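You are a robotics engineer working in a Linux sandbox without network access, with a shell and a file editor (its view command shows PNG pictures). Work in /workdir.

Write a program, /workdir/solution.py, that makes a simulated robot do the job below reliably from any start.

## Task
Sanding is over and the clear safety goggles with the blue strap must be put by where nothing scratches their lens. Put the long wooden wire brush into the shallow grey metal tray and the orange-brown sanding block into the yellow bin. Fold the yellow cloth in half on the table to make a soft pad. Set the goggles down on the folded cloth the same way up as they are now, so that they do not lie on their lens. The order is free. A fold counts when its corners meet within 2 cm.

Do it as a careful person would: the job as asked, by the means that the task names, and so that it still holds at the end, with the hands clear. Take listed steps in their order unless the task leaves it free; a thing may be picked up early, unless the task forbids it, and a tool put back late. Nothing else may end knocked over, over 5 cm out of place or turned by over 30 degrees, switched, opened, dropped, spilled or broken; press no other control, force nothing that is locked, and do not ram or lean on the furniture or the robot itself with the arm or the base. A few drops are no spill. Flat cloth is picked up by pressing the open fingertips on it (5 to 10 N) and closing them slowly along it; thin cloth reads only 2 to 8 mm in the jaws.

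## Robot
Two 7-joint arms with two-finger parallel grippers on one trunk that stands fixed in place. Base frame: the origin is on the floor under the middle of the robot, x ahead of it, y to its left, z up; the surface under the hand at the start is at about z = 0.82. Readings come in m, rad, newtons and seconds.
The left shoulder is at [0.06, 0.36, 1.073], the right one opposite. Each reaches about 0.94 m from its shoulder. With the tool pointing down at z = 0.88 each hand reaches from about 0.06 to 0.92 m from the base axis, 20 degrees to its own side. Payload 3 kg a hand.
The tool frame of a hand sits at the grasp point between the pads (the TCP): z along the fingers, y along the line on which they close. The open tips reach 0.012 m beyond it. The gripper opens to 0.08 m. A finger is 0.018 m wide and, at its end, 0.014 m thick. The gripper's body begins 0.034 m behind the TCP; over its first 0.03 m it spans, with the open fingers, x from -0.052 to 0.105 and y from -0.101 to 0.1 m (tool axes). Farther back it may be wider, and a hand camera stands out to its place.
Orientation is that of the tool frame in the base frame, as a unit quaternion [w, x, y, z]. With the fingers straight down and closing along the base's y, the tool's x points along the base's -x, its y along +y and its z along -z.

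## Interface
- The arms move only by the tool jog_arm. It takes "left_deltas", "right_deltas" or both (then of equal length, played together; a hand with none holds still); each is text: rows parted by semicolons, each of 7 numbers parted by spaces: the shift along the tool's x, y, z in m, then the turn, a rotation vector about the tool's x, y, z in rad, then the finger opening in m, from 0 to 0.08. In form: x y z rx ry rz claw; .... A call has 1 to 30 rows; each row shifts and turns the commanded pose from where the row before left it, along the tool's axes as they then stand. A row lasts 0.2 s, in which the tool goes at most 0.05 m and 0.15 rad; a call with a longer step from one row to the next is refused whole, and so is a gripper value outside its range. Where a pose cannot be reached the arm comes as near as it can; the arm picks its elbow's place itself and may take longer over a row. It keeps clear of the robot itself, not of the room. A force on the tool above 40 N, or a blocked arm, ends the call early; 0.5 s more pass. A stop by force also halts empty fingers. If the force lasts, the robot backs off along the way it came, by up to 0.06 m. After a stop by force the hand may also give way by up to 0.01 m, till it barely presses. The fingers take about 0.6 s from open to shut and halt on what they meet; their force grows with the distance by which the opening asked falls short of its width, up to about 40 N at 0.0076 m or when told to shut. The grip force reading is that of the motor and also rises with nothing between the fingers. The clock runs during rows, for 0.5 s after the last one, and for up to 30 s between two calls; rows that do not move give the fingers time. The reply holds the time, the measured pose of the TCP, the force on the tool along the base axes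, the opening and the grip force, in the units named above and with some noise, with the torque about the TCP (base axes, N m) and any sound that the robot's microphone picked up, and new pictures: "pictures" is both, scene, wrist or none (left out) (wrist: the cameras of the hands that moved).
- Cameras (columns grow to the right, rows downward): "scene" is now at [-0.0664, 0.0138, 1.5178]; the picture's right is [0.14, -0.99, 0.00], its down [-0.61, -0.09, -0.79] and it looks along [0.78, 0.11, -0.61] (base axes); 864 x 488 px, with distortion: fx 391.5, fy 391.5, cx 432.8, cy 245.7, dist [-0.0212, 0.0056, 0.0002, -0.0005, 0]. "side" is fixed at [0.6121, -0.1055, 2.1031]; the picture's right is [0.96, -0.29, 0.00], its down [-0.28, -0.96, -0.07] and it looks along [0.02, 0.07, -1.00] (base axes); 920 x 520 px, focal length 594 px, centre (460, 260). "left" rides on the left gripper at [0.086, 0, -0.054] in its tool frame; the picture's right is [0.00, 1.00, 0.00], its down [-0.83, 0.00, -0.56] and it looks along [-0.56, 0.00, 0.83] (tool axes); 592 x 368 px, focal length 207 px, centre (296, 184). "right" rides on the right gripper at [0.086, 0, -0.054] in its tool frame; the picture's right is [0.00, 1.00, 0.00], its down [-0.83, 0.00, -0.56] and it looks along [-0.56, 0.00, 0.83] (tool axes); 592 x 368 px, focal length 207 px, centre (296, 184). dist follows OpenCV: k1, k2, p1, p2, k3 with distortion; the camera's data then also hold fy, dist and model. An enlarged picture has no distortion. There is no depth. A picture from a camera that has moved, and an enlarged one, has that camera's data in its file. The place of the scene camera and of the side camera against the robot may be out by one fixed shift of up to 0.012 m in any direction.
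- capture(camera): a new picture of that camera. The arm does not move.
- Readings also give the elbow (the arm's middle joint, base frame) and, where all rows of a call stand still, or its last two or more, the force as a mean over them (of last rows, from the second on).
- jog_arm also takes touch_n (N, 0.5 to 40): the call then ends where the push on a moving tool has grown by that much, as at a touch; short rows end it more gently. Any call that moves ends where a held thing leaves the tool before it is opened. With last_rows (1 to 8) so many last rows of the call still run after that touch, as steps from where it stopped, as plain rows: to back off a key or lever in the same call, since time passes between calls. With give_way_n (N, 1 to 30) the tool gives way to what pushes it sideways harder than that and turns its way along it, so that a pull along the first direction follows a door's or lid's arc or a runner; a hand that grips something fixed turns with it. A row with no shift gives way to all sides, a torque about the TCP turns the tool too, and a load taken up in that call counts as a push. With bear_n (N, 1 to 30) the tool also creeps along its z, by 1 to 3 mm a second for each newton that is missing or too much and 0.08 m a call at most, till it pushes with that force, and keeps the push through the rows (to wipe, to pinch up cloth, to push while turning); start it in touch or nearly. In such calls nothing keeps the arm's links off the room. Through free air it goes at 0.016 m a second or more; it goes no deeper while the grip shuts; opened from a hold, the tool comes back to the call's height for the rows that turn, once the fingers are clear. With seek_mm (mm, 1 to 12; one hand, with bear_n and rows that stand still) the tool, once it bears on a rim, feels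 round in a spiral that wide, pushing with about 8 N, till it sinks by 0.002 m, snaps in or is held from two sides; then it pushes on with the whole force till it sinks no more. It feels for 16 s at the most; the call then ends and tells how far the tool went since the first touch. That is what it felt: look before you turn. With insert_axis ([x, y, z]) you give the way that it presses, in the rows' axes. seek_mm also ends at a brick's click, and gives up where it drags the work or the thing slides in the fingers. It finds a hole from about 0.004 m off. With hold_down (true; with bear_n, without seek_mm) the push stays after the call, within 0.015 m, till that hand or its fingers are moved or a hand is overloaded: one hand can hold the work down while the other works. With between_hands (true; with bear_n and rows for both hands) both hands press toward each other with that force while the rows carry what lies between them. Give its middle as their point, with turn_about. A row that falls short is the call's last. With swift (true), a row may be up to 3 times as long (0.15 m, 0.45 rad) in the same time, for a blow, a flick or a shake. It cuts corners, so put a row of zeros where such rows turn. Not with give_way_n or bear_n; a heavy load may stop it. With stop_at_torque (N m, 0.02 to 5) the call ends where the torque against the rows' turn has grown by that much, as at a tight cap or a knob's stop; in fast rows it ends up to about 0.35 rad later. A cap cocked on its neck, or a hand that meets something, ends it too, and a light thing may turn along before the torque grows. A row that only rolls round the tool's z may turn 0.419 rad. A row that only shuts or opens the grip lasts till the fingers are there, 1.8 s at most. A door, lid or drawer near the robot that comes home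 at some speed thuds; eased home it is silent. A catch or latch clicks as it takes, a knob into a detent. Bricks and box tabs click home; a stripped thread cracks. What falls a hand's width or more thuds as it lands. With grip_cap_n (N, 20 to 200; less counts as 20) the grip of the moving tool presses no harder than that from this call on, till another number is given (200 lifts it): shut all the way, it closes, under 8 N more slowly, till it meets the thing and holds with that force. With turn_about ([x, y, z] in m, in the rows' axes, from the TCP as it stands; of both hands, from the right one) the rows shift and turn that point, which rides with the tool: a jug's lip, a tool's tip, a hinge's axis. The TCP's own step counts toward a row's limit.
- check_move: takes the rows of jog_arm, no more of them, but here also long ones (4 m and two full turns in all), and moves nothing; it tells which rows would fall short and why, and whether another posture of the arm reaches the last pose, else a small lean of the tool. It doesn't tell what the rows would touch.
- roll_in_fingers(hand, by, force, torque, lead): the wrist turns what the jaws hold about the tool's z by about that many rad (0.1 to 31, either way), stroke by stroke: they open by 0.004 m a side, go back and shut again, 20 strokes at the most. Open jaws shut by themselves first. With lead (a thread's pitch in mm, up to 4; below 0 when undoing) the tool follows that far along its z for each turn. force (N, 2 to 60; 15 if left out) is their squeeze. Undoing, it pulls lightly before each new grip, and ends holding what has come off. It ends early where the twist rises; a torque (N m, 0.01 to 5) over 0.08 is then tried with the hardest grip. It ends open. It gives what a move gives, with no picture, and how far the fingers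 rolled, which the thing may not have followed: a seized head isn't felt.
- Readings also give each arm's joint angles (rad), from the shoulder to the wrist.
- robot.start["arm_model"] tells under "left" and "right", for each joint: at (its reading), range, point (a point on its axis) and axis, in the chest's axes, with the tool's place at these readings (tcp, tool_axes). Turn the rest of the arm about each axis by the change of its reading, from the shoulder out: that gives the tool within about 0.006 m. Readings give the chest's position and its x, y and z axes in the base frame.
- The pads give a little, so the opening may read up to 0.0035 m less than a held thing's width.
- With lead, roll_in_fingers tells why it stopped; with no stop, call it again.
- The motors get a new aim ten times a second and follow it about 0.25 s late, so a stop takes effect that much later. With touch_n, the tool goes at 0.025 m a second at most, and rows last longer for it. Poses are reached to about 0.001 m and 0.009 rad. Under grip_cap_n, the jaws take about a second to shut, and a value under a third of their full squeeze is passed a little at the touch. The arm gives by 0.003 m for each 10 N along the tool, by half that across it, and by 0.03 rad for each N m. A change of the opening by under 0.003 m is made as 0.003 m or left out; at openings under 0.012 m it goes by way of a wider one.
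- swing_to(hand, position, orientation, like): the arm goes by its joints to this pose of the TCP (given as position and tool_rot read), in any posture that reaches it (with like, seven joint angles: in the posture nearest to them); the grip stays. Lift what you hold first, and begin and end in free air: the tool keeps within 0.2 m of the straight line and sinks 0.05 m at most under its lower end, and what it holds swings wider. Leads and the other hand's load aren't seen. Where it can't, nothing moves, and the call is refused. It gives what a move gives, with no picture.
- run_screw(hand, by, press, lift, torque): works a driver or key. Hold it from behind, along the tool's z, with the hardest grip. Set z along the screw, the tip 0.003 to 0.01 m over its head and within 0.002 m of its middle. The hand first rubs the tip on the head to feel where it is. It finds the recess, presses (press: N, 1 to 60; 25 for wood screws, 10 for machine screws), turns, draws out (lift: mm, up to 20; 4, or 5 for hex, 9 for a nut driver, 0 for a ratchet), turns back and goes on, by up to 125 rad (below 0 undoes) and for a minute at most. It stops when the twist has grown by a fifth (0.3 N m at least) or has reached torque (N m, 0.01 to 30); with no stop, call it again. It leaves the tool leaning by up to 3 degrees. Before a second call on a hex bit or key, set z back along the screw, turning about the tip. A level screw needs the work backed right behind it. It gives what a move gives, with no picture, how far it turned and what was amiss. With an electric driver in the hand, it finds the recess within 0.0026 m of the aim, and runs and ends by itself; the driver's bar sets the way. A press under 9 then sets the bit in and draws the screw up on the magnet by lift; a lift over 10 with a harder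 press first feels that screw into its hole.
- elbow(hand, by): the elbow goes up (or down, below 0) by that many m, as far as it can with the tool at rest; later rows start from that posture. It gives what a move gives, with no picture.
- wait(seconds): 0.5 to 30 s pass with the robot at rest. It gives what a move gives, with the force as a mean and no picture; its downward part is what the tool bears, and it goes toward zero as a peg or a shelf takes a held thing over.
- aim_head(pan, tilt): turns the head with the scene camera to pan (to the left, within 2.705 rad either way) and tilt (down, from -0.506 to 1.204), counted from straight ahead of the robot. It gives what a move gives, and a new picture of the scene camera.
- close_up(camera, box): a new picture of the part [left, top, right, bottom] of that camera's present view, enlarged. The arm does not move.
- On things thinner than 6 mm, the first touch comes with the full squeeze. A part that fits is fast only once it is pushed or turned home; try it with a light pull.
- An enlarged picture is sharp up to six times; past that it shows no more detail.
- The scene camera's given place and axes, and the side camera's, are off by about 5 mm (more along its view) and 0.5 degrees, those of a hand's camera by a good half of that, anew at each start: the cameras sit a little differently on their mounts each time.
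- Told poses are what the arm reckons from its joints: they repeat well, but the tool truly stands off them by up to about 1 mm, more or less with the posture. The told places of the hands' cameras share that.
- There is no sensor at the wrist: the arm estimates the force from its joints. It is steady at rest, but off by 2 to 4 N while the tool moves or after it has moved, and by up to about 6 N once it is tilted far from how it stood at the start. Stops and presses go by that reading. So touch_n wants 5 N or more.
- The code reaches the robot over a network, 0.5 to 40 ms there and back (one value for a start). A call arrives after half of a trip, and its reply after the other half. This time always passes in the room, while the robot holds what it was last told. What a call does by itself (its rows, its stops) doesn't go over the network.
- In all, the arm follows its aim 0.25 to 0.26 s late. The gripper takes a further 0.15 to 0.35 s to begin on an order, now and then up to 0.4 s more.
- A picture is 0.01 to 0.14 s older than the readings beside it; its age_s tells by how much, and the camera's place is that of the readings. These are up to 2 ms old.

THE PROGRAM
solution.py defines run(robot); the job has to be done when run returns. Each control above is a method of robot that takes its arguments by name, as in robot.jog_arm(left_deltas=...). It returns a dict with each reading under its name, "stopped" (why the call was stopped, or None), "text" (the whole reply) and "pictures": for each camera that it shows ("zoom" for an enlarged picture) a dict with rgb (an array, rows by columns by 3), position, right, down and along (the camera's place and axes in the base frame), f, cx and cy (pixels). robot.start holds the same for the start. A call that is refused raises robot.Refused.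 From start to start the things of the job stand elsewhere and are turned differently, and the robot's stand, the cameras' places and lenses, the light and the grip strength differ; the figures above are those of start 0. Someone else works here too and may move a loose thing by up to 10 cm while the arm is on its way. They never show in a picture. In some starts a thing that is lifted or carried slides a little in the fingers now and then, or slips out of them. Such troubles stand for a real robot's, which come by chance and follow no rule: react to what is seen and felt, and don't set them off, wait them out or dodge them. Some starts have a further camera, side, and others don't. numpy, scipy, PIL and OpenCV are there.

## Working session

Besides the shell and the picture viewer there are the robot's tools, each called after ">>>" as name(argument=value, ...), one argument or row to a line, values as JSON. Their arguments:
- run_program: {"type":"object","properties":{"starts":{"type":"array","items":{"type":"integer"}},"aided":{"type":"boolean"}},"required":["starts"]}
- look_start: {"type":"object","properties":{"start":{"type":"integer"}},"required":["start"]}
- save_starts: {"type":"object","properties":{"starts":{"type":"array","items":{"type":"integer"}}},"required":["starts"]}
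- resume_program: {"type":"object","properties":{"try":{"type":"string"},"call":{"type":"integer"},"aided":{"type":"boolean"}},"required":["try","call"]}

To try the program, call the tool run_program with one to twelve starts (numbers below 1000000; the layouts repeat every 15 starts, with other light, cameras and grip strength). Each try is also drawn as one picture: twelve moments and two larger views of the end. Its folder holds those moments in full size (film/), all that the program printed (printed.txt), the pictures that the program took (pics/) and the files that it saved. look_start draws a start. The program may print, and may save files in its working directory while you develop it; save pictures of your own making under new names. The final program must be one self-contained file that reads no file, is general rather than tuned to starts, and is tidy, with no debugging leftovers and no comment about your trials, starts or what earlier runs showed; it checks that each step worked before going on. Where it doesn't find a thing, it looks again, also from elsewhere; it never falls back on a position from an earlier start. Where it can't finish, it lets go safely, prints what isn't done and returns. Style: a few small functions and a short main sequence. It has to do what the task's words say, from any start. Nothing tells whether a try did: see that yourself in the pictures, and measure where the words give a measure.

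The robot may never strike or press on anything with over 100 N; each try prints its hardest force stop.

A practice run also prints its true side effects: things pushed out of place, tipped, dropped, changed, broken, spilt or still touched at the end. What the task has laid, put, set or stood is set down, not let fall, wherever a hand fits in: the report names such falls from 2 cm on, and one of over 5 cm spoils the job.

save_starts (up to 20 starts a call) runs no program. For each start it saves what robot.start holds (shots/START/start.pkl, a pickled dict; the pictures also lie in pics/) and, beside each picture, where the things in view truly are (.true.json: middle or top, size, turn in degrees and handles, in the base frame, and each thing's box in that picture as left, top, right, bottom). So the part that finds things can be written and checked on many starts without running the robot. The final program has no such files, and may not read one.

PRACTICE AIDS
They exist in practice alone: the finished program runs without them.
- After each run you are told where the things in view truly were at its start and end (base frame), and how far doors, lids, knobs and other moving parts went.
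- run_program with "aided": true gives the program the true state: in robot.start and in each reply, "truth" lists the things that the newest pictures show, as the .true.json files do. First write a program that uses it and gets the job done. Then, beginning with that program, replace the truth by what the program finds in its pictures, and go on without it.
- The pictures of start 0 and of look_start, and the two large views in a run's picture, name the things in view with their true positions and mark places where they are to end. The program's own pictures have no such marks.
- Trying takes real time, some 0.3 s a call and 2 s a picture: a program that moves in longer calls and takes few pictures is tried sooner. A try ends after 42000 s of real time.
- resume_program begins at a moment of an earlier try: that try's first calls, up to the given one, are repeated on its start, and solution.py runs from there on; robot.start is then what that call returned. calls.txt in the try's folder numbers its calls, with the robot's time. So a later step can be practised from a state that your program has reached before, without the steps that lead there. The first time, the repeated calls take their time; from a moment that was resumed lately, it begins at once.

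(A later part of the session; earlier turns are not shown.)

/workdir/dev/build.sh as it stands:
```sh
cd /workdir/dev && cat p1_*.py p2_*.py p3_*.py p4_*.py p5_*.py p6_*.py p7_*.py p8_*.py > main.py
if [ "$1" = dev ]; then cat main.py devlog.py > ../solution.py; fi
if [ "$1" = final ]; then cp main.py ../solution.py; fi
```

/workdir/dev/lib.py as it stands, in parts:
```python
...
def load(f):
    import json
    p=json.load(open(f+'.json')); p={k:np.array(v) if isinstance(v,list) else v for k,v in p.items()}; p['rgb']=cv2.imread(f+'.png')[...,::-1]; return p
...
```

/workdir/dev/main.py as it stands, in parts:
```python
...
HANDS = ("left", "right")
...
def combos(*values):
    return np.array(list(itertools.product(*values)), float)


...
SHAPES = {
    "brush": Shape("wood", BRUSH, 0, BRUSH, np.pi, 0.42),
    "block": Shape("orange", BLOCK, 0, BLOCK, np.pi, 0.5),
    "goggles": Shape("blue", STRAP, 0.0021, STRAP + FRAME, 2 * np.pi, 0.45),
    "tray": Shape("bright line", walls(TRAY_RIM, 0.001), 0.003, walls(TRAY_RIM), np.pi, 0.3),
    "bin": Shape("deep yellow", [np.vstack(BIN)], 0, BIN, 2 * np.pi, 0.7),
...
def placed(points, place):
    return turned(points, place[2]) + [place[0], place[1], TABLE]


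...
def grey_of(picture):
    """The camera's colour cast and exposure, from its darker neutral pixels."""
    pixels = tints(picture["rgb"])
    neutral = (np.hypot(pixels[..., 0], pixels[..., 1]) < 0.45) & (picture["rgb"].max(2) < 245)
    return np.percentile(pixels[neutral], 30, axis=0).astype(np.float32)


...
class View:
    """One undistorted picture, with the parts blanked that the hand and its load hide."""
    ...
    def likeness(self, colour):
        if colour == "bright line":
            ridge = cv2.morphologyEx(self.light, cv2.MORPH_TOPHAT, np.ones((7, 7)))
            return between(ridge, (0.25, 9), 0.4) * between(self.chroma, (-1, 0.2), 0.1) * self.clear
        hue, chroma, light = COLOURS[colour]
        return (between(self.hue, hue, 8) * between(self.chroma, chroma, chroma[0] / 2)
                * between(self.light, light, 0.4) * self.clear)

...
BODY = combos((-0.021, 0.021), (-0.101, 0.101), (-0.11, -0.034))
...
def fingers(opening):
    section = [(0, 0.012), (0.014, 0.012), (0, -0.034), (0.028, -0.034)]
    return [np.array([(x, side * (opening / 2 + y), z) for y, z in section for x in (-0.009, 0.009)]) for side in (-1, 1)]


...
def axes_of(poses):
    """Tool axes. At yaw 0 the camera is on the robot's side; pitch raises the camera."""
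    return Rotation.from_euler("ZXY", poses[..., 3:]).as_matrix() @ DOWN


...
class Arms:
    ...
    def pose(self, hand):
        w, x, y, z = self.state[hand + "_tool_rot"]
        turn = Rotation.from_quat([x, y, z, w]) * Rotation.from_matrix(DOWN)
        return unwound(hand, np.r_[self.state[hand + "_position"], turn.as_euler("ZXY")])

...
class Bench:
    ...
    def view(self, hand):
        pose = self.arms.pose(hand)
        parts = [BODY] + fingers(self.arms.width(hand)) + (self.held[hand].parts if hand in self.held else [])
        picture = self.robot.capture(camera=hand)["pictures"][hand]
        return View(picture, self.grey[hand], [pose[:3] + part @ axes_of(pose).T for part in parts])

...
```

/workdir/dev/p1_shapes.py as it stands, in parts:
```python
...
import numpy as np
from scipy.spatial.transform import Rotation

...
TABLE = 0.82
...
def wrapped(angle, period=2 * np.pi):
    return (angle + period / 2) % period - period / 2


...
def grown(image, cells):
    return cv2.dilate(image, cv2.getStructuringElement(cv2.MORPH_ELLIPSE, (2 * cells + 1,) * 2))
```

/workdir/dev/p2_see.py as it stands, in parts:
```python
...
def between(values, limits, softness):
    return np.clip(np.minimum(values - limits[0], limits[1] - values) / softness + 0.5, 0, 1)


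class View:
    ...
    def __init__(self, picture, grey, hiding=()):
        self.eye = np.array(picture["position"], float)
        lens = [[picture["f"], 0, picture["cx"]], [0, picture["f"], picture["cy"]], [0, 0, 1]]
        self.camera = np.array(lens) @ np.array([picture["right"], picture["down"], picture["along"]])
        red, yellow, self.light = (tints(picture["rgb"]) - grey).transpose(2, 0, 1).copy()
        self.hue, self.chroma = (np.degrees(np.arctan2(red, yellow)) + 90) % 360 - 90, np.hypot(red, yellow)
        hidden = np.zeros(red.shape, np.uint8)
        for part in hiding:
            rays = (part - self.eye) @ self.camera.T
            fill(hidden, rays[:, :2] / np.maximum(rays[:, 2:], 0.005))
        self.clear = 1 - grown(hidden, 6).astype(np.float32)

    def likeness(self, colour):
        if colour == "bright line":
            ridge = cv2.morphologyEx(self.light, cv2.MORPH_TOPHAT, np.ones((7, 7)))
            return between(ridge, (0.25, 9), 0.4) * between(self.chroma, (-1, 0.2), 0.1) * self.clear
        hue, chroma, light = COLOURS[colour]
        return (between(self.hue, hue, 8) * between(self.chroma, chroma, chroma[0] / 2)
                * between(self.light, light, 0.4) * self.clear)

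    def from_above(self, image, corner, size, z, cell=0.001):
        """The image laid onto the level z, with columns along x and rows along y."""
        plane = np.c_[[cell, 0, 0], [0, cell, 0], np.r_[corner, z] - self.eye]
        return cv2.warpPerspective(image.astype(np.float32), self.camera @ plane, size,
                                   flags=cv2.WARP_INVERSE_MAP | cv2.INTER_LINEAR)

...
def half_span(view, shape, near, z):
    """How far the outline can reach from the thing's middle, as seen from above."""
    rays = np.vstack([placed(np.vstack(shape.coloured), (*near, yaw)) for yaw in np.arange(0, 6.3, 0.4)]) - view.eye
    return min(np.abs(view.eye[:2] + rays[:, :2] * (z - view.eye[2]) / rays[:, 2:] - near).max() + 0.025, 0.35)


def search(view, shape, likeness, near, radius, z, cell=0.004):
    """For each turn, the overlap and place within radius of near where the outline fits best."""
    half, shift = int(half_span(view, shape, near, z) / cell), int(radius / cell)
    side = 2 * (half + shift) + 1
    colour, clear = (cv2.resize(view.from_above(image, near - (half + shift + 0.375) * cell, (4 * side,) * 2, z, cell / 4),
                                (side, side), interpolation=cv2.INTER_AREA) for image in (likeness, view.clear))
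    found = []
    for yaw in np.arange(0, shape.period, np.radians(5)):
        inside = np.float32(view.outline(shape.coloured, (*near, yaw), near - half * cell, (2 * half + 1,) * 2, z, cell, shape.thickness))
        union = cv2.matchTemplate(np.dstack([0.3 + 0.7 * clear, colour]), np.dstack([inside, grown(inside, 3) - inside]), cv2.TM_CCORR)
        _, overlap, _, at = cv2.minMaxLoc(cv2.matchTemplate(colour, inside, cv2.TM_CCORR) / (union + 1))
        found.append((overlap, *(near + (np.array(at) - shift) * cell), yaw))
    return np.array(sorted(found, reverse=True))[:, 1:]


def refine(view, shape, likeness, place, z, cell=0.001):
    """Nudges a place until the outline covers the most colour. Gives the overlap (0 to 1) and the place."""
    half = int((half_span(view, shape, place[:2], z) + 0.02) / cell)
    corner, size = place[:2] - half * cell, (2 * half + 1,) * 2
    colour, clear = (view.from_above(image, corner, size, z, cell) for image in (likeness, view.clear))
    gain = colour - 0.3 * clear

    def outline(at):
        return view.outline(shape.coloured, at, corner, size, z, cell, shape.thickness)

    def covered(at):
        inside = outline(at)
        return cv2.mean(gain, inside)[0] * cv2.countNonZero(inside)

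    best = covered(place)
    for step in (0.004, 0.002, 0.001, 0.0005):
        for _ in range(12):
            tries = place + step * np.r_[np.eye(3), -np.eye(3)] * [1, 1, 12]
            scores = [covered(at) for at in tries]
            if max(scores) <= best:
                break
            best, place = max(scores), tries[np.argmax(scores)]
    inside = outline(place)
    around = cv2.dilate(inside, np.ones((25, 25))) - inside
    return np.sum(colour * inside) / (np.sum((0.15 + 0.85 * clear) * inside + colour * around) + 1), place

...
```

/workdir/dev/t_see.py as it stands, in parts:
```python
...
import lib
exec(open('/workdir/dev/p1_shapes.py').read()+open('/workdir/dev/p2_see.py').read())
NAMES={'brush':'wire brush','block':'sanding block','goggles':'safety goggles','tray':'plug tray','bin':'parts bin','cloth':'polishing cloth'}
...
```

View /tmp/m.jpg

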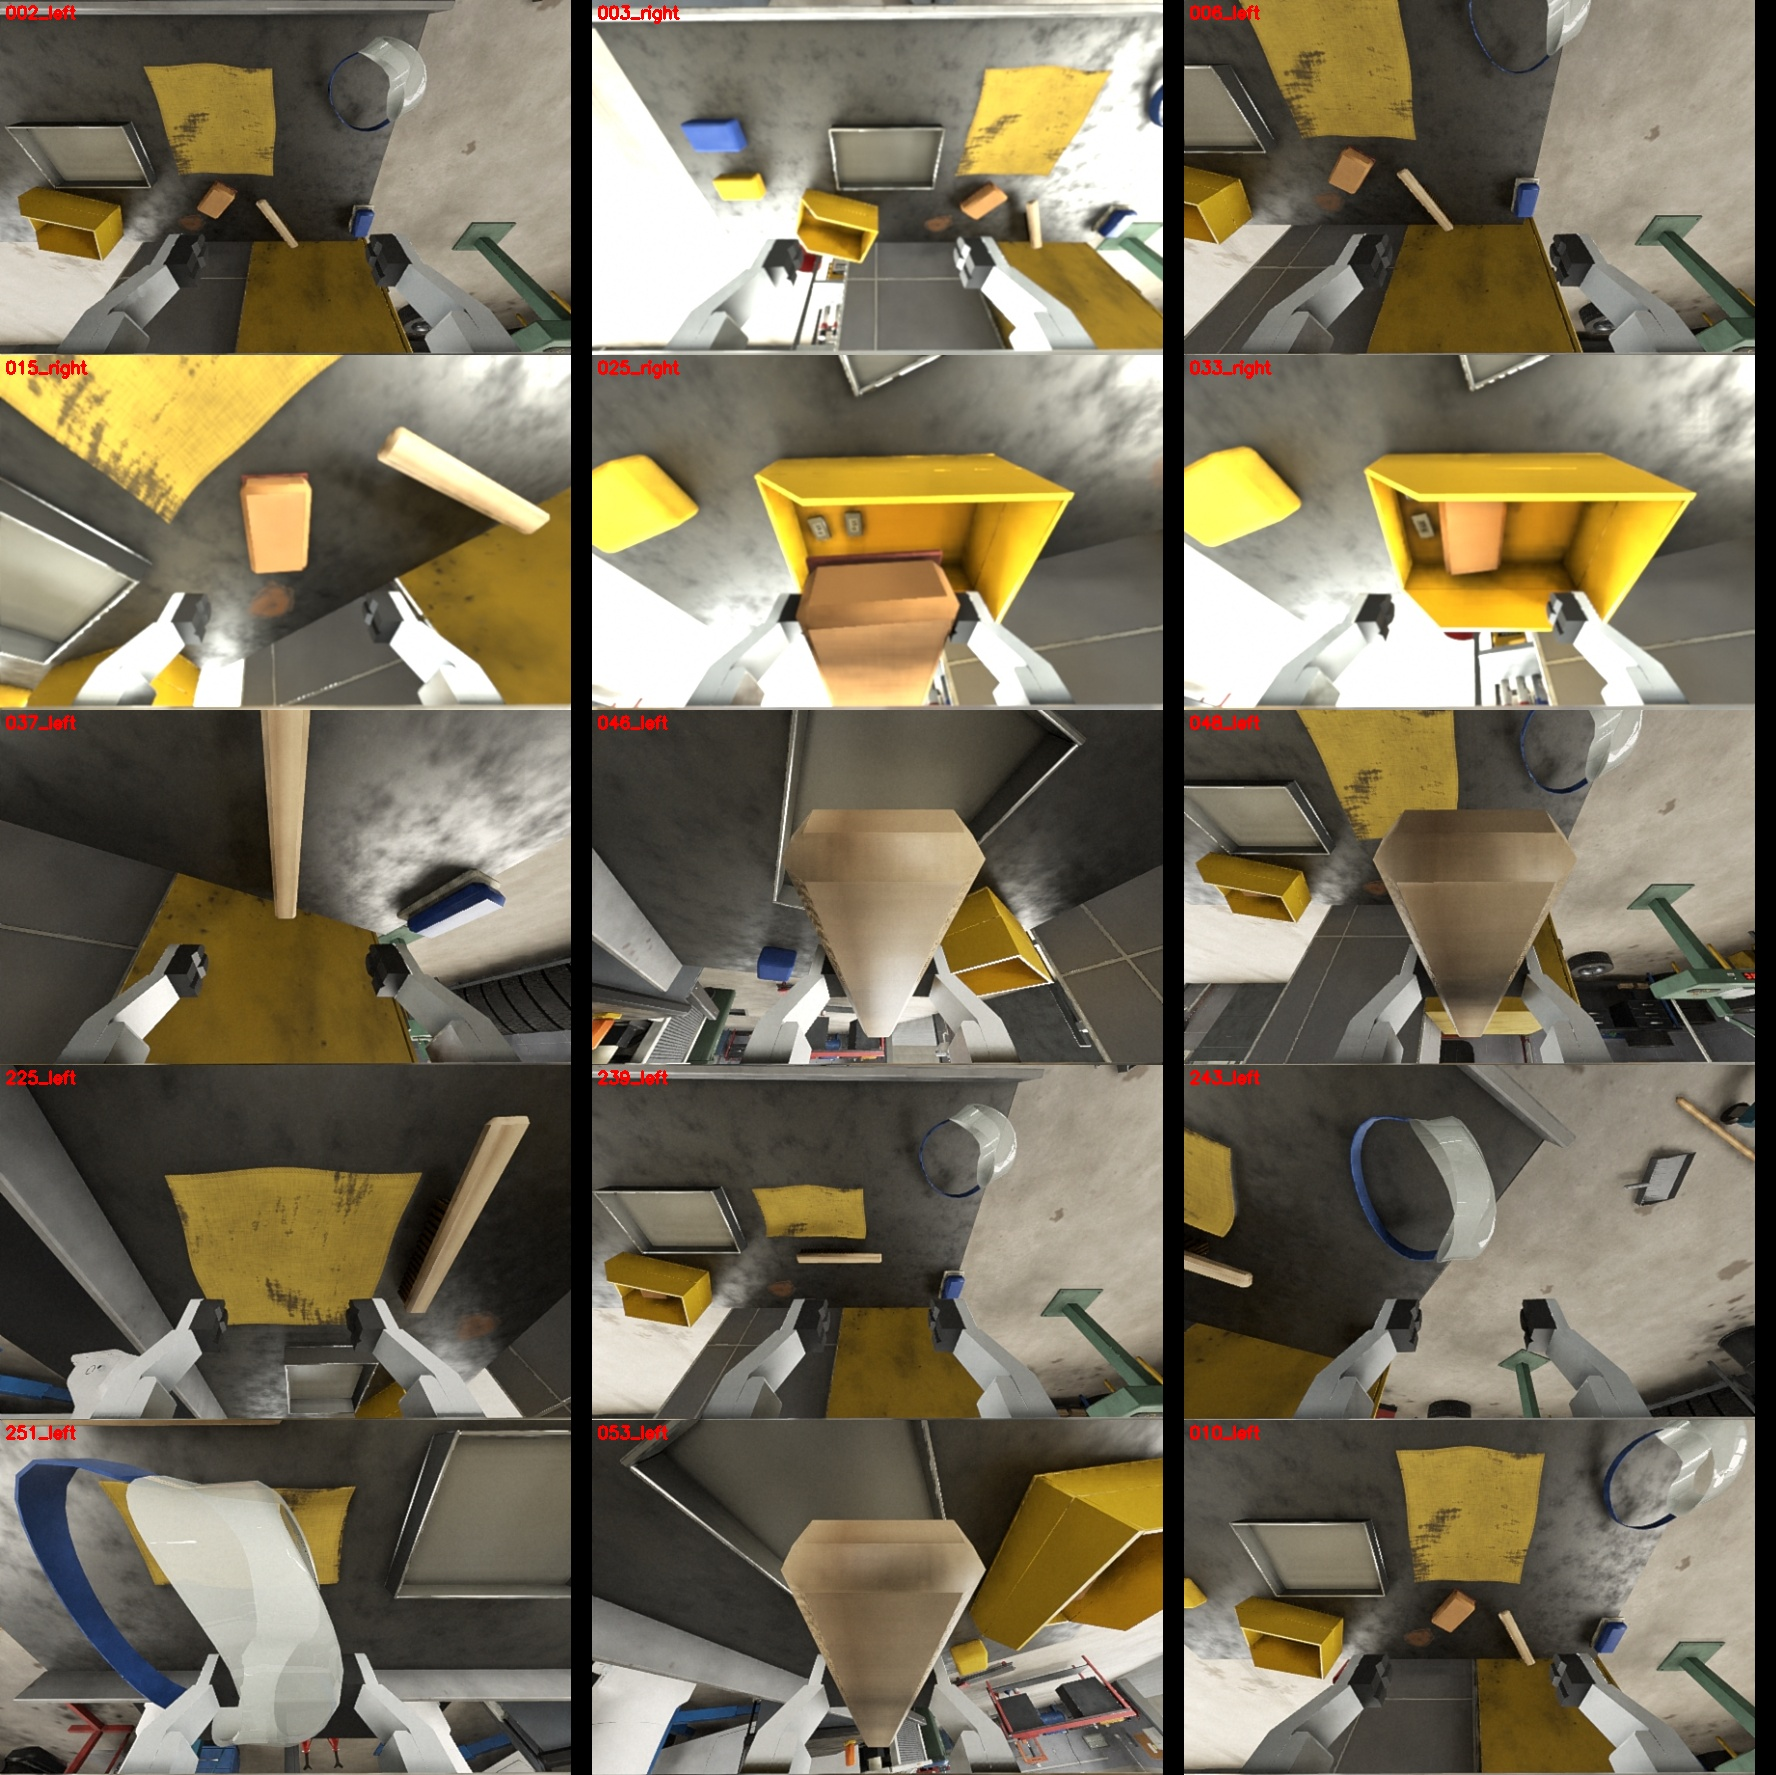

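```bash
cd /workdir/runs/012_start19 && sed -n 466,478p log.txt | cut -c1-260; sed -n 638,648p log.txt | cut -c1-220;  sed -n 665,676p log.txt | cut -c1-220; sed -n 791,830p log.txt | grep -v -e ' bin' -e ' tray' -e ' block' -e ' brush' -e ' pad'| cut -c1-220; tail -3 calls.txt; ls -la --time-style=full-iso . pics/002_left.png | head -12
```

```text
[179 443.7]    fit goggles 0.37 r0.3 [ 515. -616.] -90 err [   56. -1030.] 53 tilt 1 z [0.819, 0.896]
[179 443.7]   plan_taking cost 1.6 left s0 776 202 845 ypr -88 -15 0 r0.634  0.1s
[180 449.9] rx13 400 -721 1149 ypr 0 0 0 w79.8 F[-2, 0, 0] j[-0.2, -0.2, -0.5, 2.1, -0.1, 1.3, -0.7]  
[181 453.6] lx16 775 203 973 ypr -88 -15 -0 w60.0 F[1, 0, 0] j[0.2, 0.6, -0.1, 1.4, 0.4, 1.1, -1.5]  
[182 453.6]  view left
[182 453.6]    fit brush 0.85 r0.13 [775. 215.] 90 err [-1. 10.] 0 tilt 0 z [0.82, 0.858]
[182 453.6]   plan_taking cost 0.9 left s0 775 215 845 ypr -90 -15 0 r0.634  0.1s
[183 454.7] lx2 774 215 976 ypr -90 -15 0 w60.0 F[0, 1, 0] j[0.2, 0.6, -0.1, 1.4, 0.4, 1.1, -1.6]  
[184 455.6] lx2 774 214 976 ypr -90 -15 0 w60.0 F[0, 1, 0] j[0.2, 0.6, -0.1, 1.4, 0.4, 1.1, -1.6]  
[185 461.3] lx28 775 217 861 ypr -90 -15 -0 w60.0 F[0, 0, 3] j[0.2, 0.8, -0.1, 1.4, 0.4, 0.9, -1.7] {'touch_n': 8} stopped in row 26 (left hand): the force on the tool changed by as much as was asked; the commanded pose now lies on the row's line, as far along
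[185 461.3] take TROUBLE the hand met something on its way down to the brush
[186 463.2] lx7 774 215 990 ypr -90 -15 -0 w60.0 F[2, 0, 0] j[0.2, 0.6, -0.1, 1.4, 0.4, 1.1, -1.6]  
[186 463.2] let_go done []
[245 599.3]   plan_putting cost 0.4 left s0 496 459 886 ypr 0 0 0 r0.360  0.1s
[246 605.5] rx13 398 -720 1152 ypr -0 -0 -0 w49.8 F[0, 0, 0] j[-0.1, -0.3, -0.7, 2.1, -0.2, 1.3, -0.7]  
[247 607.9] lx9 496 459 1016 ypr 0 -0 -0 w43.3 F[1, 0, -2] j[0.4, -0.3, -0.6, 2.5, -0.2, 0.9, -0.1]  
[247 607.9]   plan_putting cost 0.4 left s0 496 459 886 ypr 0 0 0 r0.360  0.1s
[248 608.9] lx2 497 458 1016 ypr 0 -0 -0 w43.3 F[1, -1, -2] j[0.4, -0.3, -0.6, 2.5, -0.2, 0.9, -0.1]  
[249 614.2] lx24 496 459 906 ypr -0 0 -0 w43.3 F[1, 0, -3] j[0.4, -0.0, -0.6, 2.6, -0.0, 0.6, -0.2] {'touch_n': 8} 
[250 617.2] lx13 496 458 886 ypr -0 0 -0 w43.7 F[0, 0, -1] j[0.4, 0.1, -0.6, 2.6, 0.1, 0.5, -0.3] {'touch_n': 5} stopped in row 13 (left hand): the force on the tool changed by as much as was asked; the commanded pose no
[251 618.5] lx2 496 458 886 ypr -0 0 -0 w69.5 F[0, 0, 0] j[0.4, 0.1, -0.6, 2.6, 0.1, 0.5, -0.3]  
[252 620.4] lx7 495 460 1016 ypr 0 0 0 w69.5 F[0, 0, -1] j[0.3, -0.3, -0.6, 2.5, -0.2, 0.9, -0.1]  
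[252 620.4] put done ['left']
[252 620.4] let_go done []
[256 630.1] rx13 401 -720 1148 ypr 0 0 0 w49.8 F[-2, 0, 0] j[-0.1, -0.3, -0.7, 2.1, -0.2, 1.3, -0.7]  
[257 632.5] lx9 496 452 1015 ypr -6 15 -0 w69.5 F[0, 0, -1] j[0.3, -0.1, -0.5, 2.3, -0.1, 1.2, -0.2]  
[258 632.5]  view left
[258 632.5]    fit goggles 0.78 r0.13 [491. 400.] 174 err [-4. -1.] -3 tilt 1 z [0.819, 0.896]
[258 632.5]   plan_taking cost -0.5 left s0 497 457 886 ypr -6 15 0 r0.415  0.0s
[259 633.6] lx2 498 457 1016 ypr -6 15 -0 w69.5 F[0, 0, -2] j[0.3, -0.1, -0.5, 2.3, -0.1, 1.2, -0.2]  
[260 634.5] lx2 498 457 1016 ypr -6 15 -0 w69.5 F[0, 0, -2] j[0.3, -0.1, -0.5, 2.3, -0.1, 1.2, -0.2]  
[261 640.6] lx28 496 457 885 ypr -6 15 -0 w69.5 F[1, 1, 0] j[0.3, 0.2, -0.5, 2.4, -0.0, 0.9, -0.3] {'touch_n': 8} 
[262 642.7] lx2 496 457 885 ypr -6 15 -0 w44.1 F[0, 1, 0] j[0.3, 0.2, -0.5, 2.4, -0.0, 0.9, -0.3] {'grip_cap_n': 20} 
[263 644.6] lx7 497 457 1016 ypr -6 15 -0 w44.1 F[1, 1, 0] j[0.3, -0.1, -0.5, 2.3, -0.1, 1.2, -0.2]  
[263 644.6] take done ['goggles']
[263 644.6]   plan_putting cost 0.0 left s0 598 22 890 ypr 180 15 0 r0.504  0.0s
[298 725.5]   plan_putting cost 0.2 left s0 496 439 886 ypr 0 15 0 r0.412  0.1s
[299 731.3] rx13 401 -720 1148 ypr 0 0 0 w49.8 F[0, -1, 1] j[-0.1, -0.3, -0.7, 2.1, -0.2, 1.3, -0.7]  
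[300 733.6] lx9 496 440 1016 ypr 0 15 0 w44.1 F[2, 1, -3] j[0.4, -0.1, -0.6, 2.3, -0.1, 1.2, -0.1]  
[300 733.6]   plan_putting cost 0.2 left s0 496 439 886 ypr 0 15 0 r0.412  0.1s
[301 734.7] lx2 496 438 1017 ypr 0 15 -0 w44.1 F[2, 1, -4] j[0.4, -0.1, -0.6, 2.3, -0.1, 1.2, -0.1]  
[302 740.0] lx24 494 439 905 ypr -0 15 0 w44.1 F[0, 0, -1] j[0.4, 0.1, -0.6, 2.4, 0.0, 0.9, -0.2] {'touch_n': 8} 
[303 743.0] lx12 497 438 885 ypr 0 15 -0 w44.1 F[0, 2, 1] j[0.5, 0.2, -0.6, 2.4, 0.1, 0.9, -0.2] {'touch_n': 5} 
[304 744.3] lx2 497 438 884 ypr 0 15 -0 w69.9 F[0, 2, -2] j[0.5, 0.2, -0.6, 2.4, 0.1, 0.9, -0.2]  
[305 746.2] lx7 496 439 1016 ypr 0 15 0 w69.9 F[-1, 1, -2] j[0.5, -0.1, -0.6, 2.3, -0.1, 1.2, -0.1]  
[305 746.2] put done ['left']
[305 746.2] let_go done []
[306 749.3] lx13 461 240 1230 ypr -0 0 0 w69.9 F[0, 1, -2] j[0.6, -0.5, -0.2, 2.1, -0.1, 1.5, 0.4] | rx13 461 -270 1231 ypr 0 0 0 w49.8 F[-1, -2, -1] j[0.2, -0.5, 0.0, 2.1, 0.0, 1.5, 0.2]  
[307 749.3]  view left
[308 749.3]  view right
[308 749.3]    fit goggles 0.45 r0.3 [859. 538.] -141 err [363. 157.] 40 tilt 1 z [0.819, 0.896]
[308 749.3]    fit goggles 0.37 r0.3 [ 516. -618.] -90 err [  20. -999.] 91 tilt 1 z [0.819, 0.896]
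[308 749.3]   plan_taking cost 0.2 left s0 823 583 886 ypr -141 15 0 r0.660  0.0s
[309 756.1] rx13 399 -720 1148 ypr 0 0 0 w49.8 F[-1, 1, 0] j[-0.1, -0.3, -0.7, 2.1, -0.2, 1.3, -0.7]  
[310 762.2] lx24 824 583 1017 ypr -141 15 0 w69.9 F[1, 0, 0] j[0.1, 0.8, -0.5, 1.2, 0.3, 1.0, -2.9]  
[311 762.2]  view left
[311 762.2]    fit goggles 0.35 r0.13 [852. 543.] -128 err [356. 162.] 53 tilt 1 z [0.819, 0.896]
[312 767.7] lx24 459 240 1230 ypr -0 -0 -0 w69.9 F[1, 0, -2] j[0.6, -0.5, -0.3, 2.1, -0.1, 1.5, 0.4] | rx24 462 -270 1232 ypr -0 -0 -0 w49.8 F[-1, 0, 1] j[0.2, -0.5, 0.0, 2.1, 0.0, 1.5, 0.2]  
[313 767.7]  view left
[314 767.7]  view right
379 927.4 s capture
380 927.4 s capture
381 935.1 s jog_arm
-rw-r--r-- 1 agent agent 328872 1970-01-01 00:00:00.000000000 +0000 pics/002_left.png

.:
total 1984
drwxr-xr-x  4 agent agent    4096 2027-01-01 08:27:52.241042875 +0000 .
drwxr-xr-x 41 agent agent    4096 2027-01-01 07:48:24.532943009 +0000 ..
-rw-r--r--  1 agent agent    7465 1970-01-01 00:00:00.000000000 +0000 calls.txt
drwxr-xr-x  2 agent agent    4096 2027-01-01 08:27:52.201042873 +0000 film
-rw-r--r--  1 agent agent 1584769 1970-01-01 00:00:00.000000000 +0000 film.png
-rw-r--r--  1 agent agent  100096 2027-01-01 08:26:55.957040501 +0000 log.txt
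drwxr-xr-x  2 agent agent   12288 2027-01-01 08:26:37.717849911 +0000 pics
-rw-r--r--  1 agent agent     669 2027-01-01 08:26:55.957040501 +0000 printed.txt
```

```bash
cd /workdir
cat > dev/data.py <<'E'
import sys,glob,pickle,json,os,time; sys.path.insert(0,'/workdir/dev')
import lib, main as M
from main import *
NAMES={'brush':'wire brush','block':'sanding block','goggles':'safety goggles','tray':'plug tray','bin':'parts bin','cloth':'polishing cloth'}
def things(s):
    T={}
    for f in glob.glob(f'/workdir/shots/{s%15}/pics/*.true.json'):
        for t in json.load(open(f))['things']: T[t['name']]=t
    return T
def true_place(t): return np.array([*t['centre'][:2],np.radians(t.get('yaw',-1))])
def hiding(pose,width,parts=()): return [pose[:3]+p@axes_of(pose).T for p in [BODY]+fingers(width)+list(parts)]
ALL=list(range(15))+list(range(100,140))
def shots(starts=ALL,hands=HANDS):
    for s in starts:
        class R: start=pickle.load(open(f'/workdir/shots/{s}/start.pkl','rb'))
        a=Arms(R); T=things(s)
        for h in hands:
            p=R.start['pictures'][h]
            yield f'{s}{h[0]}',p,View(p,grey_of(p),hiding(a.pose(h),.08)),T
def run_views(run,keep=lambda v:True):
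    d=glob.glob(f'/workdir/runs/{run}*')[0]; V=pickle.load(open(d+'/views.pkl','rb')); P=[p for p in sorted(glob.glob(d+'/pics/*.png')) if '/000_' not in p]
    for v,f in zip(V,P):
        if not keep(v): continue
        p=lib.load(f[:-4]); hid=v.get('hiding') or hiding(v['pose'],v['width'],v['held'].get(v['hand'],(0,()))[1])
        yield f"{run}:{v['n']}:{os.path.basename(f)[:-4]}",p,View(p,v['grey'],hid),v['truth'],v
def pixels(view,pts):
    r=(pts-view.eye)@view.camera.T; return r[:,:2]/r[:,2:]
def visible(view,name,place):
    px=pixels(view,placed(np.vstack(SHAPES[name].coloured),place)).round().astype(int)
    ok=(px[:,0]>=0)&(px[:,0]<592)&(px[:,1]>=0)&(px[:,1]<368)
    return view.clear[px[ok,1],px[ok,0]].sum()/len(px)
E
cat > /tmp/col.py <<'E'
import sys; sys.path.insert(0,'/workdir/dev')
from data import *
rows=[]
def it():
    yield from shots()
    for x in run_views('012_start19',lambda v:v['n'] in (12,28,188,189,182)): yield x[:4]
for tag,p,v,T in it():
    if 'wire brush' not in T: continue
    pl=true_place(T['wire brush'])
    if visible(v,'brush',pl)<0.5: continue
    px=pixels(v,placed(combos(np.linspace(-.09,.09,19),(-.003,0,.003),(0.036,)),pl)).round().astype(int)
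    px=px[(px[:,0]>=0)&(px[:,0]<592)&(px[:,1]>=0)&(px[:,1]<368)]; i=(px[:,1],px[:,0])
    rows.append((tag,np.median(p['rgb'][i],0).astype(int).tolist(),*[round(float(np.median(a[i])),2) for a in (v.hue,v.chroma,v.light)],round(float(v.likeness('wood')[i].mean()),2),grey_of(p).round(2).tolist()))
rows.sort(key=lambda r:r[5])
for r in rows[:28]: print(*[np.round(x,2) if isinstance(x,list) else x for x in r])
print(len(rows),np.percentile([r[2:5] for r in rows],[2,25,50,75,98],axis=0))
E
python3 /tmp/col.py
```

```text
012_start19:189:226_right [254 244 200] 188.49 0.07 0.81 0.02 [0.01 0.07 4.47]
11r [200 175 138] 28.38 0.21 0.89 0.05 [0.03 0.03 4.44]
116r [122 121 113] 40.04 0.06 0.4 0.16 [-0.    0.04  4.42]
012_start19:12:015_right [255 249 186] 3.72 0.2 0.82 0.24 [0.02 0.09 4.56]
119r [166 141 104] 30.16 0.27 0.73 0.25 [0.03 0.05 4.43]
6r [89 77 65] 31.46 0.21 0.12 0.26 [0.01 0.02 4.52]
13r [237 216 187] 22.59 0.06 0.92 0.26 [0.06 0.08 4.56]
126r [169 150 122] 27.3 0.1 0.7 0.26 [0.06 0.07 4.47]
134r [150 153 136] 29.44 0.04 0.49 0.26 [-0.01  0.03  4.55]
136r [97 75 53] 33.87 0.34 0.35 0.31 [0.03 0.03 4.31]
101l [181 158 129] 32.29 0.15 0.79 0.39 [0.01 0.03 4.31]
111r [167 144 112] 27.57 0.2 0.72 0.4 [0.04 0.07 4.44]
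6l [255 239 189] 17.47 0.21 0.91 0.44 [-0.    0.03  4.66]
121r [178 151 111] 31.18 0.2 0.78 0.44 [0.03 0.09 4.44]
132r [175 143 108] 29.52 0.23 0.75 0.47 [0.08 0.09 4.44]
133r [192 179 160] 27.83 0.12 0.91 0.49 [0.   0.01 4.38]
117l [168 154 126] 32.11 0.19 0.88 0.53 [-0.01  0.03  4.28]
114r [199 176 147] 27.14 0.18 0.75 0.58 [0.01 0.04 4.56]
104r [168 144 107] 28.98 0.25 0.75 0.61 [0.03 0.05 4.42]
101r [148 129 105] 33.33 0.21 0.7 0.64 [-0.    0.01  4.37]
139r [208 194 166] 25.41 0.13 0.89 0.64 [0.   0.02 4.48]
123r [255 237 193] 22.26 0.16 0.89 0.67 [0.01 0.05 4.68]
131r [173 156 127] 31.0 0.23 0.84 0.67 [-0.02 -0.    4.34]
108l [177 151 118] 31.08 0.19 0.88 0.69 [0.05 0.06 4.33]
2r [221 188 145] 29.11 0.17 0.87 0.71 [0.06 0.1  4.55]
137r [176 159 124] 29.23 0.19 0.76 0.71 [0.01 0.06 4.43]
14r [178 155 120] 30.17 0.26 0.81 0.74 [-0.    0.02  4.41]
12l [184 162 125] 30.9 0.19 0.79 0.77 [0.02 0.08 4.45]
115 [[22.3524  0.0628  0.4252]
 [27.915   0.19    0.78  ]
 [29.52    0.21    0.86  ]
 [31.085   0.22    0.9   ]
 [34.684   0.27    0.98  ]]
```

```bash
cd /workdir && cat > /tmp/col2.py <<'E'
import sys; sys.path.insert(0,'/workdir/dev')
from data import *
want=['11r','116r','119r','6r','13r','126r','134r','136r','101l','6l','117l','123r']
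out=[]
def it():
    yield from (x for x in shots(sorted({int(w[:-1]) for w in want})) if x[0] in want)
    for x in run_views('012_start19',lambda v:v['n'] in (12,189,3)): yield x[:4]
for tag,p,v,T in it():
    pl=true_place(T['wire brush']); c=pixels(v,placed([[0,0,0.03]],pl))[0].round().astype(int)
    r=45 if ':' not in tag or ':3:' in tag else 110
    crop=lambda a: cv2.resize(cv2.getRectSubPix(a,(2*r,2*r),(float(c[0]),float(c[1]))),(200,200),interpolation=cv2.INTER_NEAREST)
    a=crop(np.ascontiguousarray(p['rgb'][...,::-1])); b=crop(np.dstack([(v.likeness('wood')*255).astype('u1')]*3)); cv2.putText(a,tag[-9:],(2,12),0,0.45,(0,0,255))
    out.append(np.hstack([a,b]))
while len(out)%4: out.append(out[0]*0)
cv2.imwrite('/tmp/m.jpg',np.vstack([np.hstack(out[i:i+4]) for i in range(0,len(out),4)]))
E
python3 /tmp/col2.py
```

```text
(no output)
```

View /tmp/m.jpg

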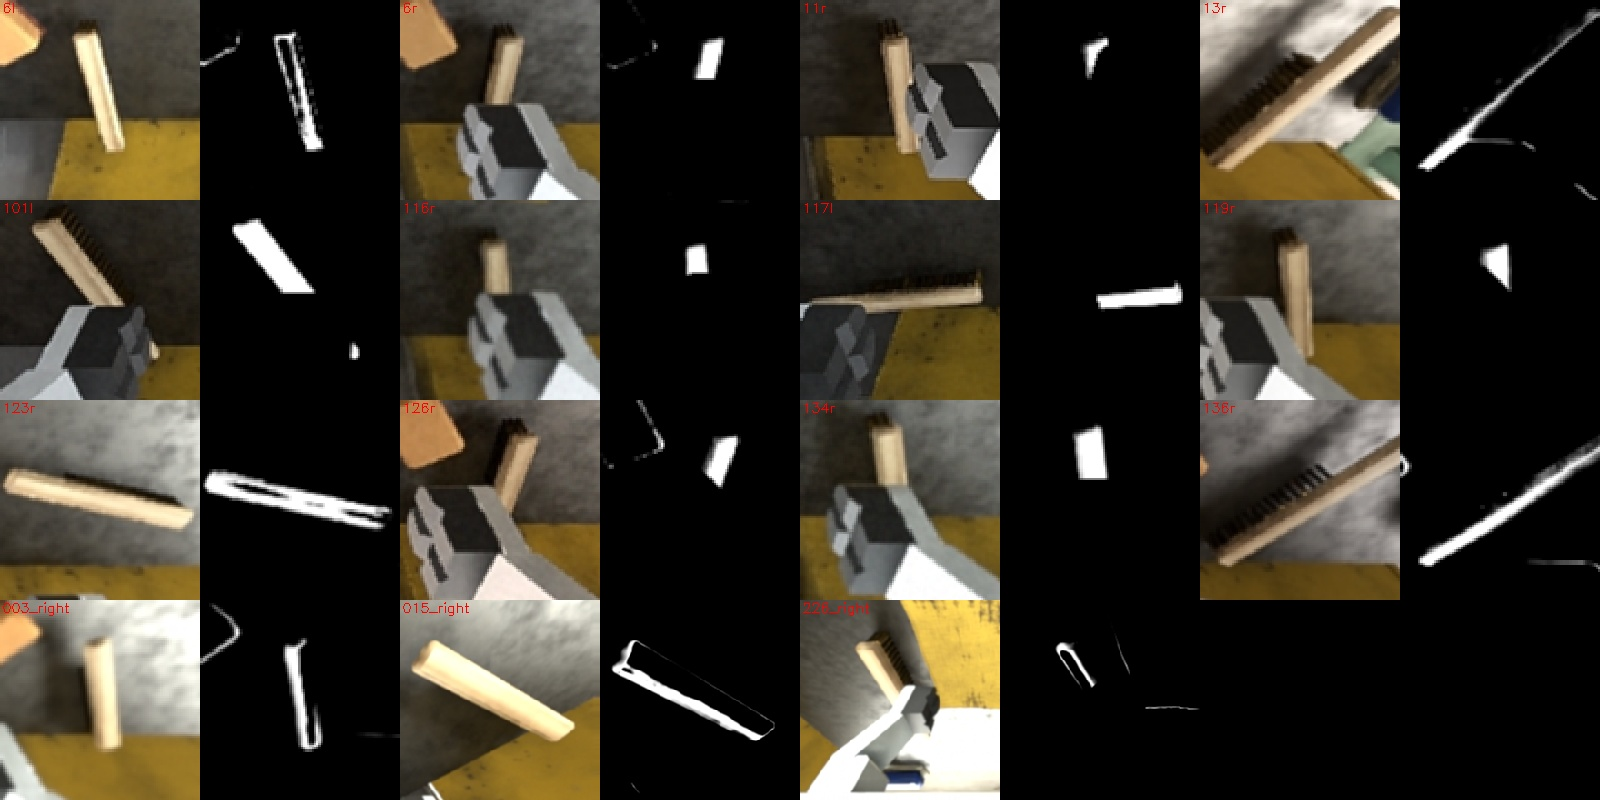

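```bash
cd /workdir && python3 - <<'E'
import re
s=open('dev/p2_see.py').read()
s=s.replace('''        hidden = np.zeros(red.shape, np.uint8)
''','''        self.overexposed = between(picture["rgb"][..., 0].astype(np.float32), (243, 999), 12)
        hidden = np.zeros(red.shape, np.uint8)
''')
s=s.replace('''        return (between(self.hue, hue, 8) * between''','''        return (between(self.hue, (hue[0] - 28 * self.overexposed, hue[1]), 8) * between''')
i=s.index('def search(')
s=s[:i]+'''def search(view, shape, likeness, near, radius, z, cell=0.004):
    """Rough places within radius of near, with the best fitting ones first."""
    half, shift = int(half_span(view, shape, near, z) / cell), int(radius / cell)
    side = 2 * (half + shift) + 1
    colour, clear = (cv2.resize(view.from_above(image, near - (half + shift + 0.375) * cell, (4 * side,) * 2, z, cell / 4),
                                (side, side), interpolation=cv2.INTER_AREA) for image in (likeness, view.clear))
    yaws, overlaps = np.arange(0, shape.period, np.radians(5)), []
    for yaw in yaws:
        inside = np.float32(view.outline(shape.coloured, (*near, yaw), near - half * cell, (2 * half + 1,) * 2, z, cell, shape.thickness))
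        union = cv2.matchTemplate(np.dstack([0.4 + 0.6 * clear, colour]), np.dstack([inside, grown(inside, 3) - inside]), cv2.TM_CCORR)
        overlaps.append(cv2.matchTemplate(colour, inside, cv2.TM_CCORR) / (union + 1))
    overlaps = np.array(overlaps)
    peaks = np.argwhere(overlaps == maximum_filter(overlaps, (1, 15, 15)))
    turn, row, column = peaks[np.argsort(-overlaps[tuple(peaks.T)])[:500]].T
    return np.c_[near + (np.c_[column, row] - shift) * cell, yaws[turn]]


def refine(view, shape, likeness, place, z, cell=0.001):
    """Nudges a place until the outline covers the most colour. Gives how well it fits (0 to 1) and the place."""
    half = int((half_span(view, shape, place[:2], z) + 0.02) / cell)
    corner, size = place[:2] - half * cell, (2 * half + 1,) * 2
    colour, clear = (view.from_above(image, corner, size, z, cell) for image in (likeness, view.clear))
    gain = colour - 0.3 * clear

    def outline(at, parts=shape.coloured):
        return view.outline(parts, at, corner, size, z, cell, shape.thickness)

    def covered(at):
        inside = outline(at)
        return cv2.mean(gain, inside)[0] * cv2.countNonZero(inside)

    best = covered(place)
    for step in (0.004, 0.002, 0.001, 0.0005):
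        for _ in range(12):
            tries = place + step * np.r_[np.eye(3), -np.eye(3)] * [1, 1, 12]
            scores = [covered(at) for at in tries]
            if max(scores) <= best:
                break
            best, place = max(scores), tries[np.argmax(scores)]
    inside = outline(place)
    purity = np.sum(colour * inside) / (np.sum(colour * cv2.dilate(inside, np.ones((25, 25)))) + 1)
    shown, in_view = np.mean([[cv2.mean(image, outline(place, [part]))[0] for image in (colour, clear)] for part in shape.coloured], 0)
    return purity * shown / (0.3 + 0.7 * in_view), place


def locate(view, name, near, radius, far_edge=1.0):
    """The best fit near a point: of the three likeliest spots on the bench, each turned two ways."""
    shape = SHAPES[name]
    likeness, z = view.likeness(shape.colour), TABLE + np.vstack(shape.coloured)[:, 2].mean()
    spots, fits = search(view, shape, likeness, np.array(near[:2], float), radius, z)[:, :2], [(0, near)]
    for _ in range(3):
        if not len(spots):
            break
        places = search(view, shape, likeness, spots[0], 0.04, z)
        rivals = places[abs(wrapped(places[:, 2] - places[0, 2], shape.period)) > shape.period / 4]
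        fits += [refine(view, shape, likeness, place, z) for place in (places[0], *rivals[:1]) if place[0] < far_edge]
        spots = spots[np.linalg.norm(spots - spots[0], axis=1) > 0.1]
    return max(fits, key=lambda fit: fit[0])
'''
open('dev/p2_see.py','w').write(s)
s=open('dev/p1_shapes.py').read()
s=s.replace("from scipy.spatial","from scipy.ndimage import maximum_filter\nfrom scipy.spatial")
open('dev/p1_shapes.py','w').write(s)
E
sh dev/build.sh; cat > dev/t_fit.py <<'E'
import sys; sys.path.insert(0,'/workdir/dev')
from data import *
from multiprocessing import Pool
cv2.setNumThreads(1)
names=sys.argv[1].split(','); starts=eval(sys.argv[2]) if len(sys.argv)>2 else ALL
def one(s):
    out=[]
    for tag,p,v,T in shots([s]):
        far=T['body repair table top']['top'][0]+0.308
        for n in names:
            tp=true_place(T[NAMES[n]]); t0=time.time()
            fit,pl=locate(v,n,np.array([0.68,0.25 if tag[-1]=='l' else -0.25,0]),0.32,far-0.03)
            inr=abs(tp[1]-(0.25 if tag[-1]=='l' else -0.25))<0.33
            out.append((n,tag,fit,*((pl-tp)[:2]*1000),np.degrees(wrapped(pl[2]-tp[2],SHAPES[n].period)),visible(v,n,tp)*inr,time.time()-t0))
    return out
R=sum(Pool(2).map(one,starts),[])
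for n in names:
    r=[x for x in R if x[0]==n]; good=[x for x in r if np.hypot(x[3],x[4])<20 and abs(x[5])<15]; bad=[x for x in r if x not in good]
    vis=[x for x in good if x[6]>0.8]
    print('==',n,'good',len(good),'fit pct',np.percentile([x[2] for x in vis],[0,5,25,50,100]).round(2),'err95',np.percentile(np.abs([x[3:6] for x in vis]),95,axis=0).round(1),'time',round(np.mean([x[7] for x in r]),2))
    F=lambda x:f'{x[1]}:{x[2]:.2f}({x[3]:.0f},{x[4]:.0f},{x[5]:.0f})v{x[6]:.1f}'
    print('  worst false',*[F(x) for x in sorted(bad,key=lambda x:-x[2])[:7]])
    print('  missed',*[F(x) for x in bad if x[6]>0.7][:10])
E
time python3 dev/t_fit.py goggles,tray,brush,bin,block
```

```text
== goggles good 52 fit pct [0.54 0.58 0.63 0.65 0.76] err95 [8.  6.3 4.7] time 0.92
  worst false 132r:0.45(-60,-1001,118)v0.0 8r:0.45(-134,-1027,78)v0.0 100r:0.43(-67,-1074,72)v0.0 117r:0.42(-61,-994,114)v0.0 112r:0.42(-50,-1072,49)v0.0 139r:0.42(41,-1054,22)v0.0 124r:0.42(46,-1046,20)v0.0
  missed 110l:0.41(387,160,82)v1.0
== tray good 53 fit pct [0.25 0.3  0.39 0.46 0.71] err95 [4.  5.  0.4] time 0.63
  worst false 128l:0.36(-3,37,0)v0.0 12l:0.33(-1,30,0)v0.0 114r:0.32(-50,42,-90)v1.0 117l:0.30(-46,72,90)v0.0 8l:0.29(163,6,0)v0.0 115l:0.25(-79,286,0)v0.0 129l:0.17(217,614,-90)v0.0
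  missed 114r:0.32(-50,42,-90)v1.0
== brush good 81 fit pct [0.31 0.56 0.68 0.73 0.86] err95 [11.5  6.7  2.7] time 0.48
  worst false 138r:0.66(-10,-32,-0)v0.0 123r:0.64(-8,-29,0)v0.0 3r:0.60(-8,-35,-2)v0.0 108r:0.60(-11,-29,-1)v0.0 0r:0.47(-61,-70,1)v0.0 125r:0.39(-75,-44,8)v0.0 105r:0.38(-67,-81,1)v0.0
  missed
== bin good 48 fit pct [0.81 0.82 0.87 0.9  0.95] err95 [ 9.8 10.9  2.6] time 1.19
  worst false 110r:0.88(-20,11,1)v0.9 5r:0.85(-1,-1,180)v0.8 120r:0.82(-6,3,-176)v0.7 116r:0.78(-20,7,-2)v1.0 118r:0.74(-349,368,13)v0.5 121l:0.73(-306,413,60)v0.0 0r:0.73(-318,384,-116)v0.8
  missed 0r:0.73(-318,384,-116)v0.8 5r:0.85(-1,-1,180)v0.8 110r:0.88(-20,11,1)v0.9 116r:0.78(-20,7,-2)v1.0 120r:0.82(-6,3,-176)v0.7
== block good 95 fit pct [0.71 0.76 0.83 0.88 0.95] err95 [10.2  9.7  4.8] time 0.36
  worst false 126r:0.84(19,14,1)v0.9 13r:0.71(17,13,2)v1.0 118r:0.65(20,13,6)v0.8 103l:0.31(3,14,27)v0.0 106l:0.11(2,-29,-90)v0.2 130l:0.05(119,247,3)v0.0 115l:0.05(173,235,71)v0.0
  missed 13r:0.71(17,13,2)v1.0 118r:0.65(20,13,6)v0.8 126r:0.84(19,14,1)v0.9
real	3m20.222s
user	6m26.228s
sys	0m1.165s
```

```bash
cd /workdir && cat > /tmp/col3.py <<'E'
import sys; sys.path.insert(0,'/workdir/dev')
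from data import *
name,col,want=sys.argv[1],sys.argv[2],sys.argv[3].split(',')
out=[]
for tag,p,v,T in shots(sorted({int(w[:-1]) for w in want})):
    if tag not in want: continue
    pl=true_place(T[NAMES[name]]); c=pixels(v,placed([[0,0,0.04]],pl))[0].round().astype(int)
    r=90 if name=='tray' else 66
    crop=lambda a: cv2.resize(cv2.getRectSubPix(a,(2*r,int(1.5*r)),(float(c[0]),float(c[1]))),(300,225),interpolation=cv2.INTER_CUBIC)
    a=crop(np.ascontiguousarray(p['rgb'][...,::-1])); b=crop(np.dstack([(v.likeness(col)*255).astype('u1')]*3)); cv2.putText(a,tag[-9:],(2,12),0,0.45,(0,0,255))
    out.append(np.hstack([a,b]))
while len(out)%3: out.append(out[0]*0)
cv2.imwrite(sys.argv[4],np.vstack([np.hstack(out[i:i+3]) for i in range(0,len(out),3)]))
E
python3 /tmp/col3.py tray 'bright line' 114r,0r,1r,2r,3r,5r,7r,9r,101r,104r,110r,123r /tmp/m.jpg; python3 /tmp/col3.py bin 'deep yellow' 0r,5r,110r,116r,120r,118r,2r,3r,7r /tmp/m2.jpg
```

```text
(no output)
```

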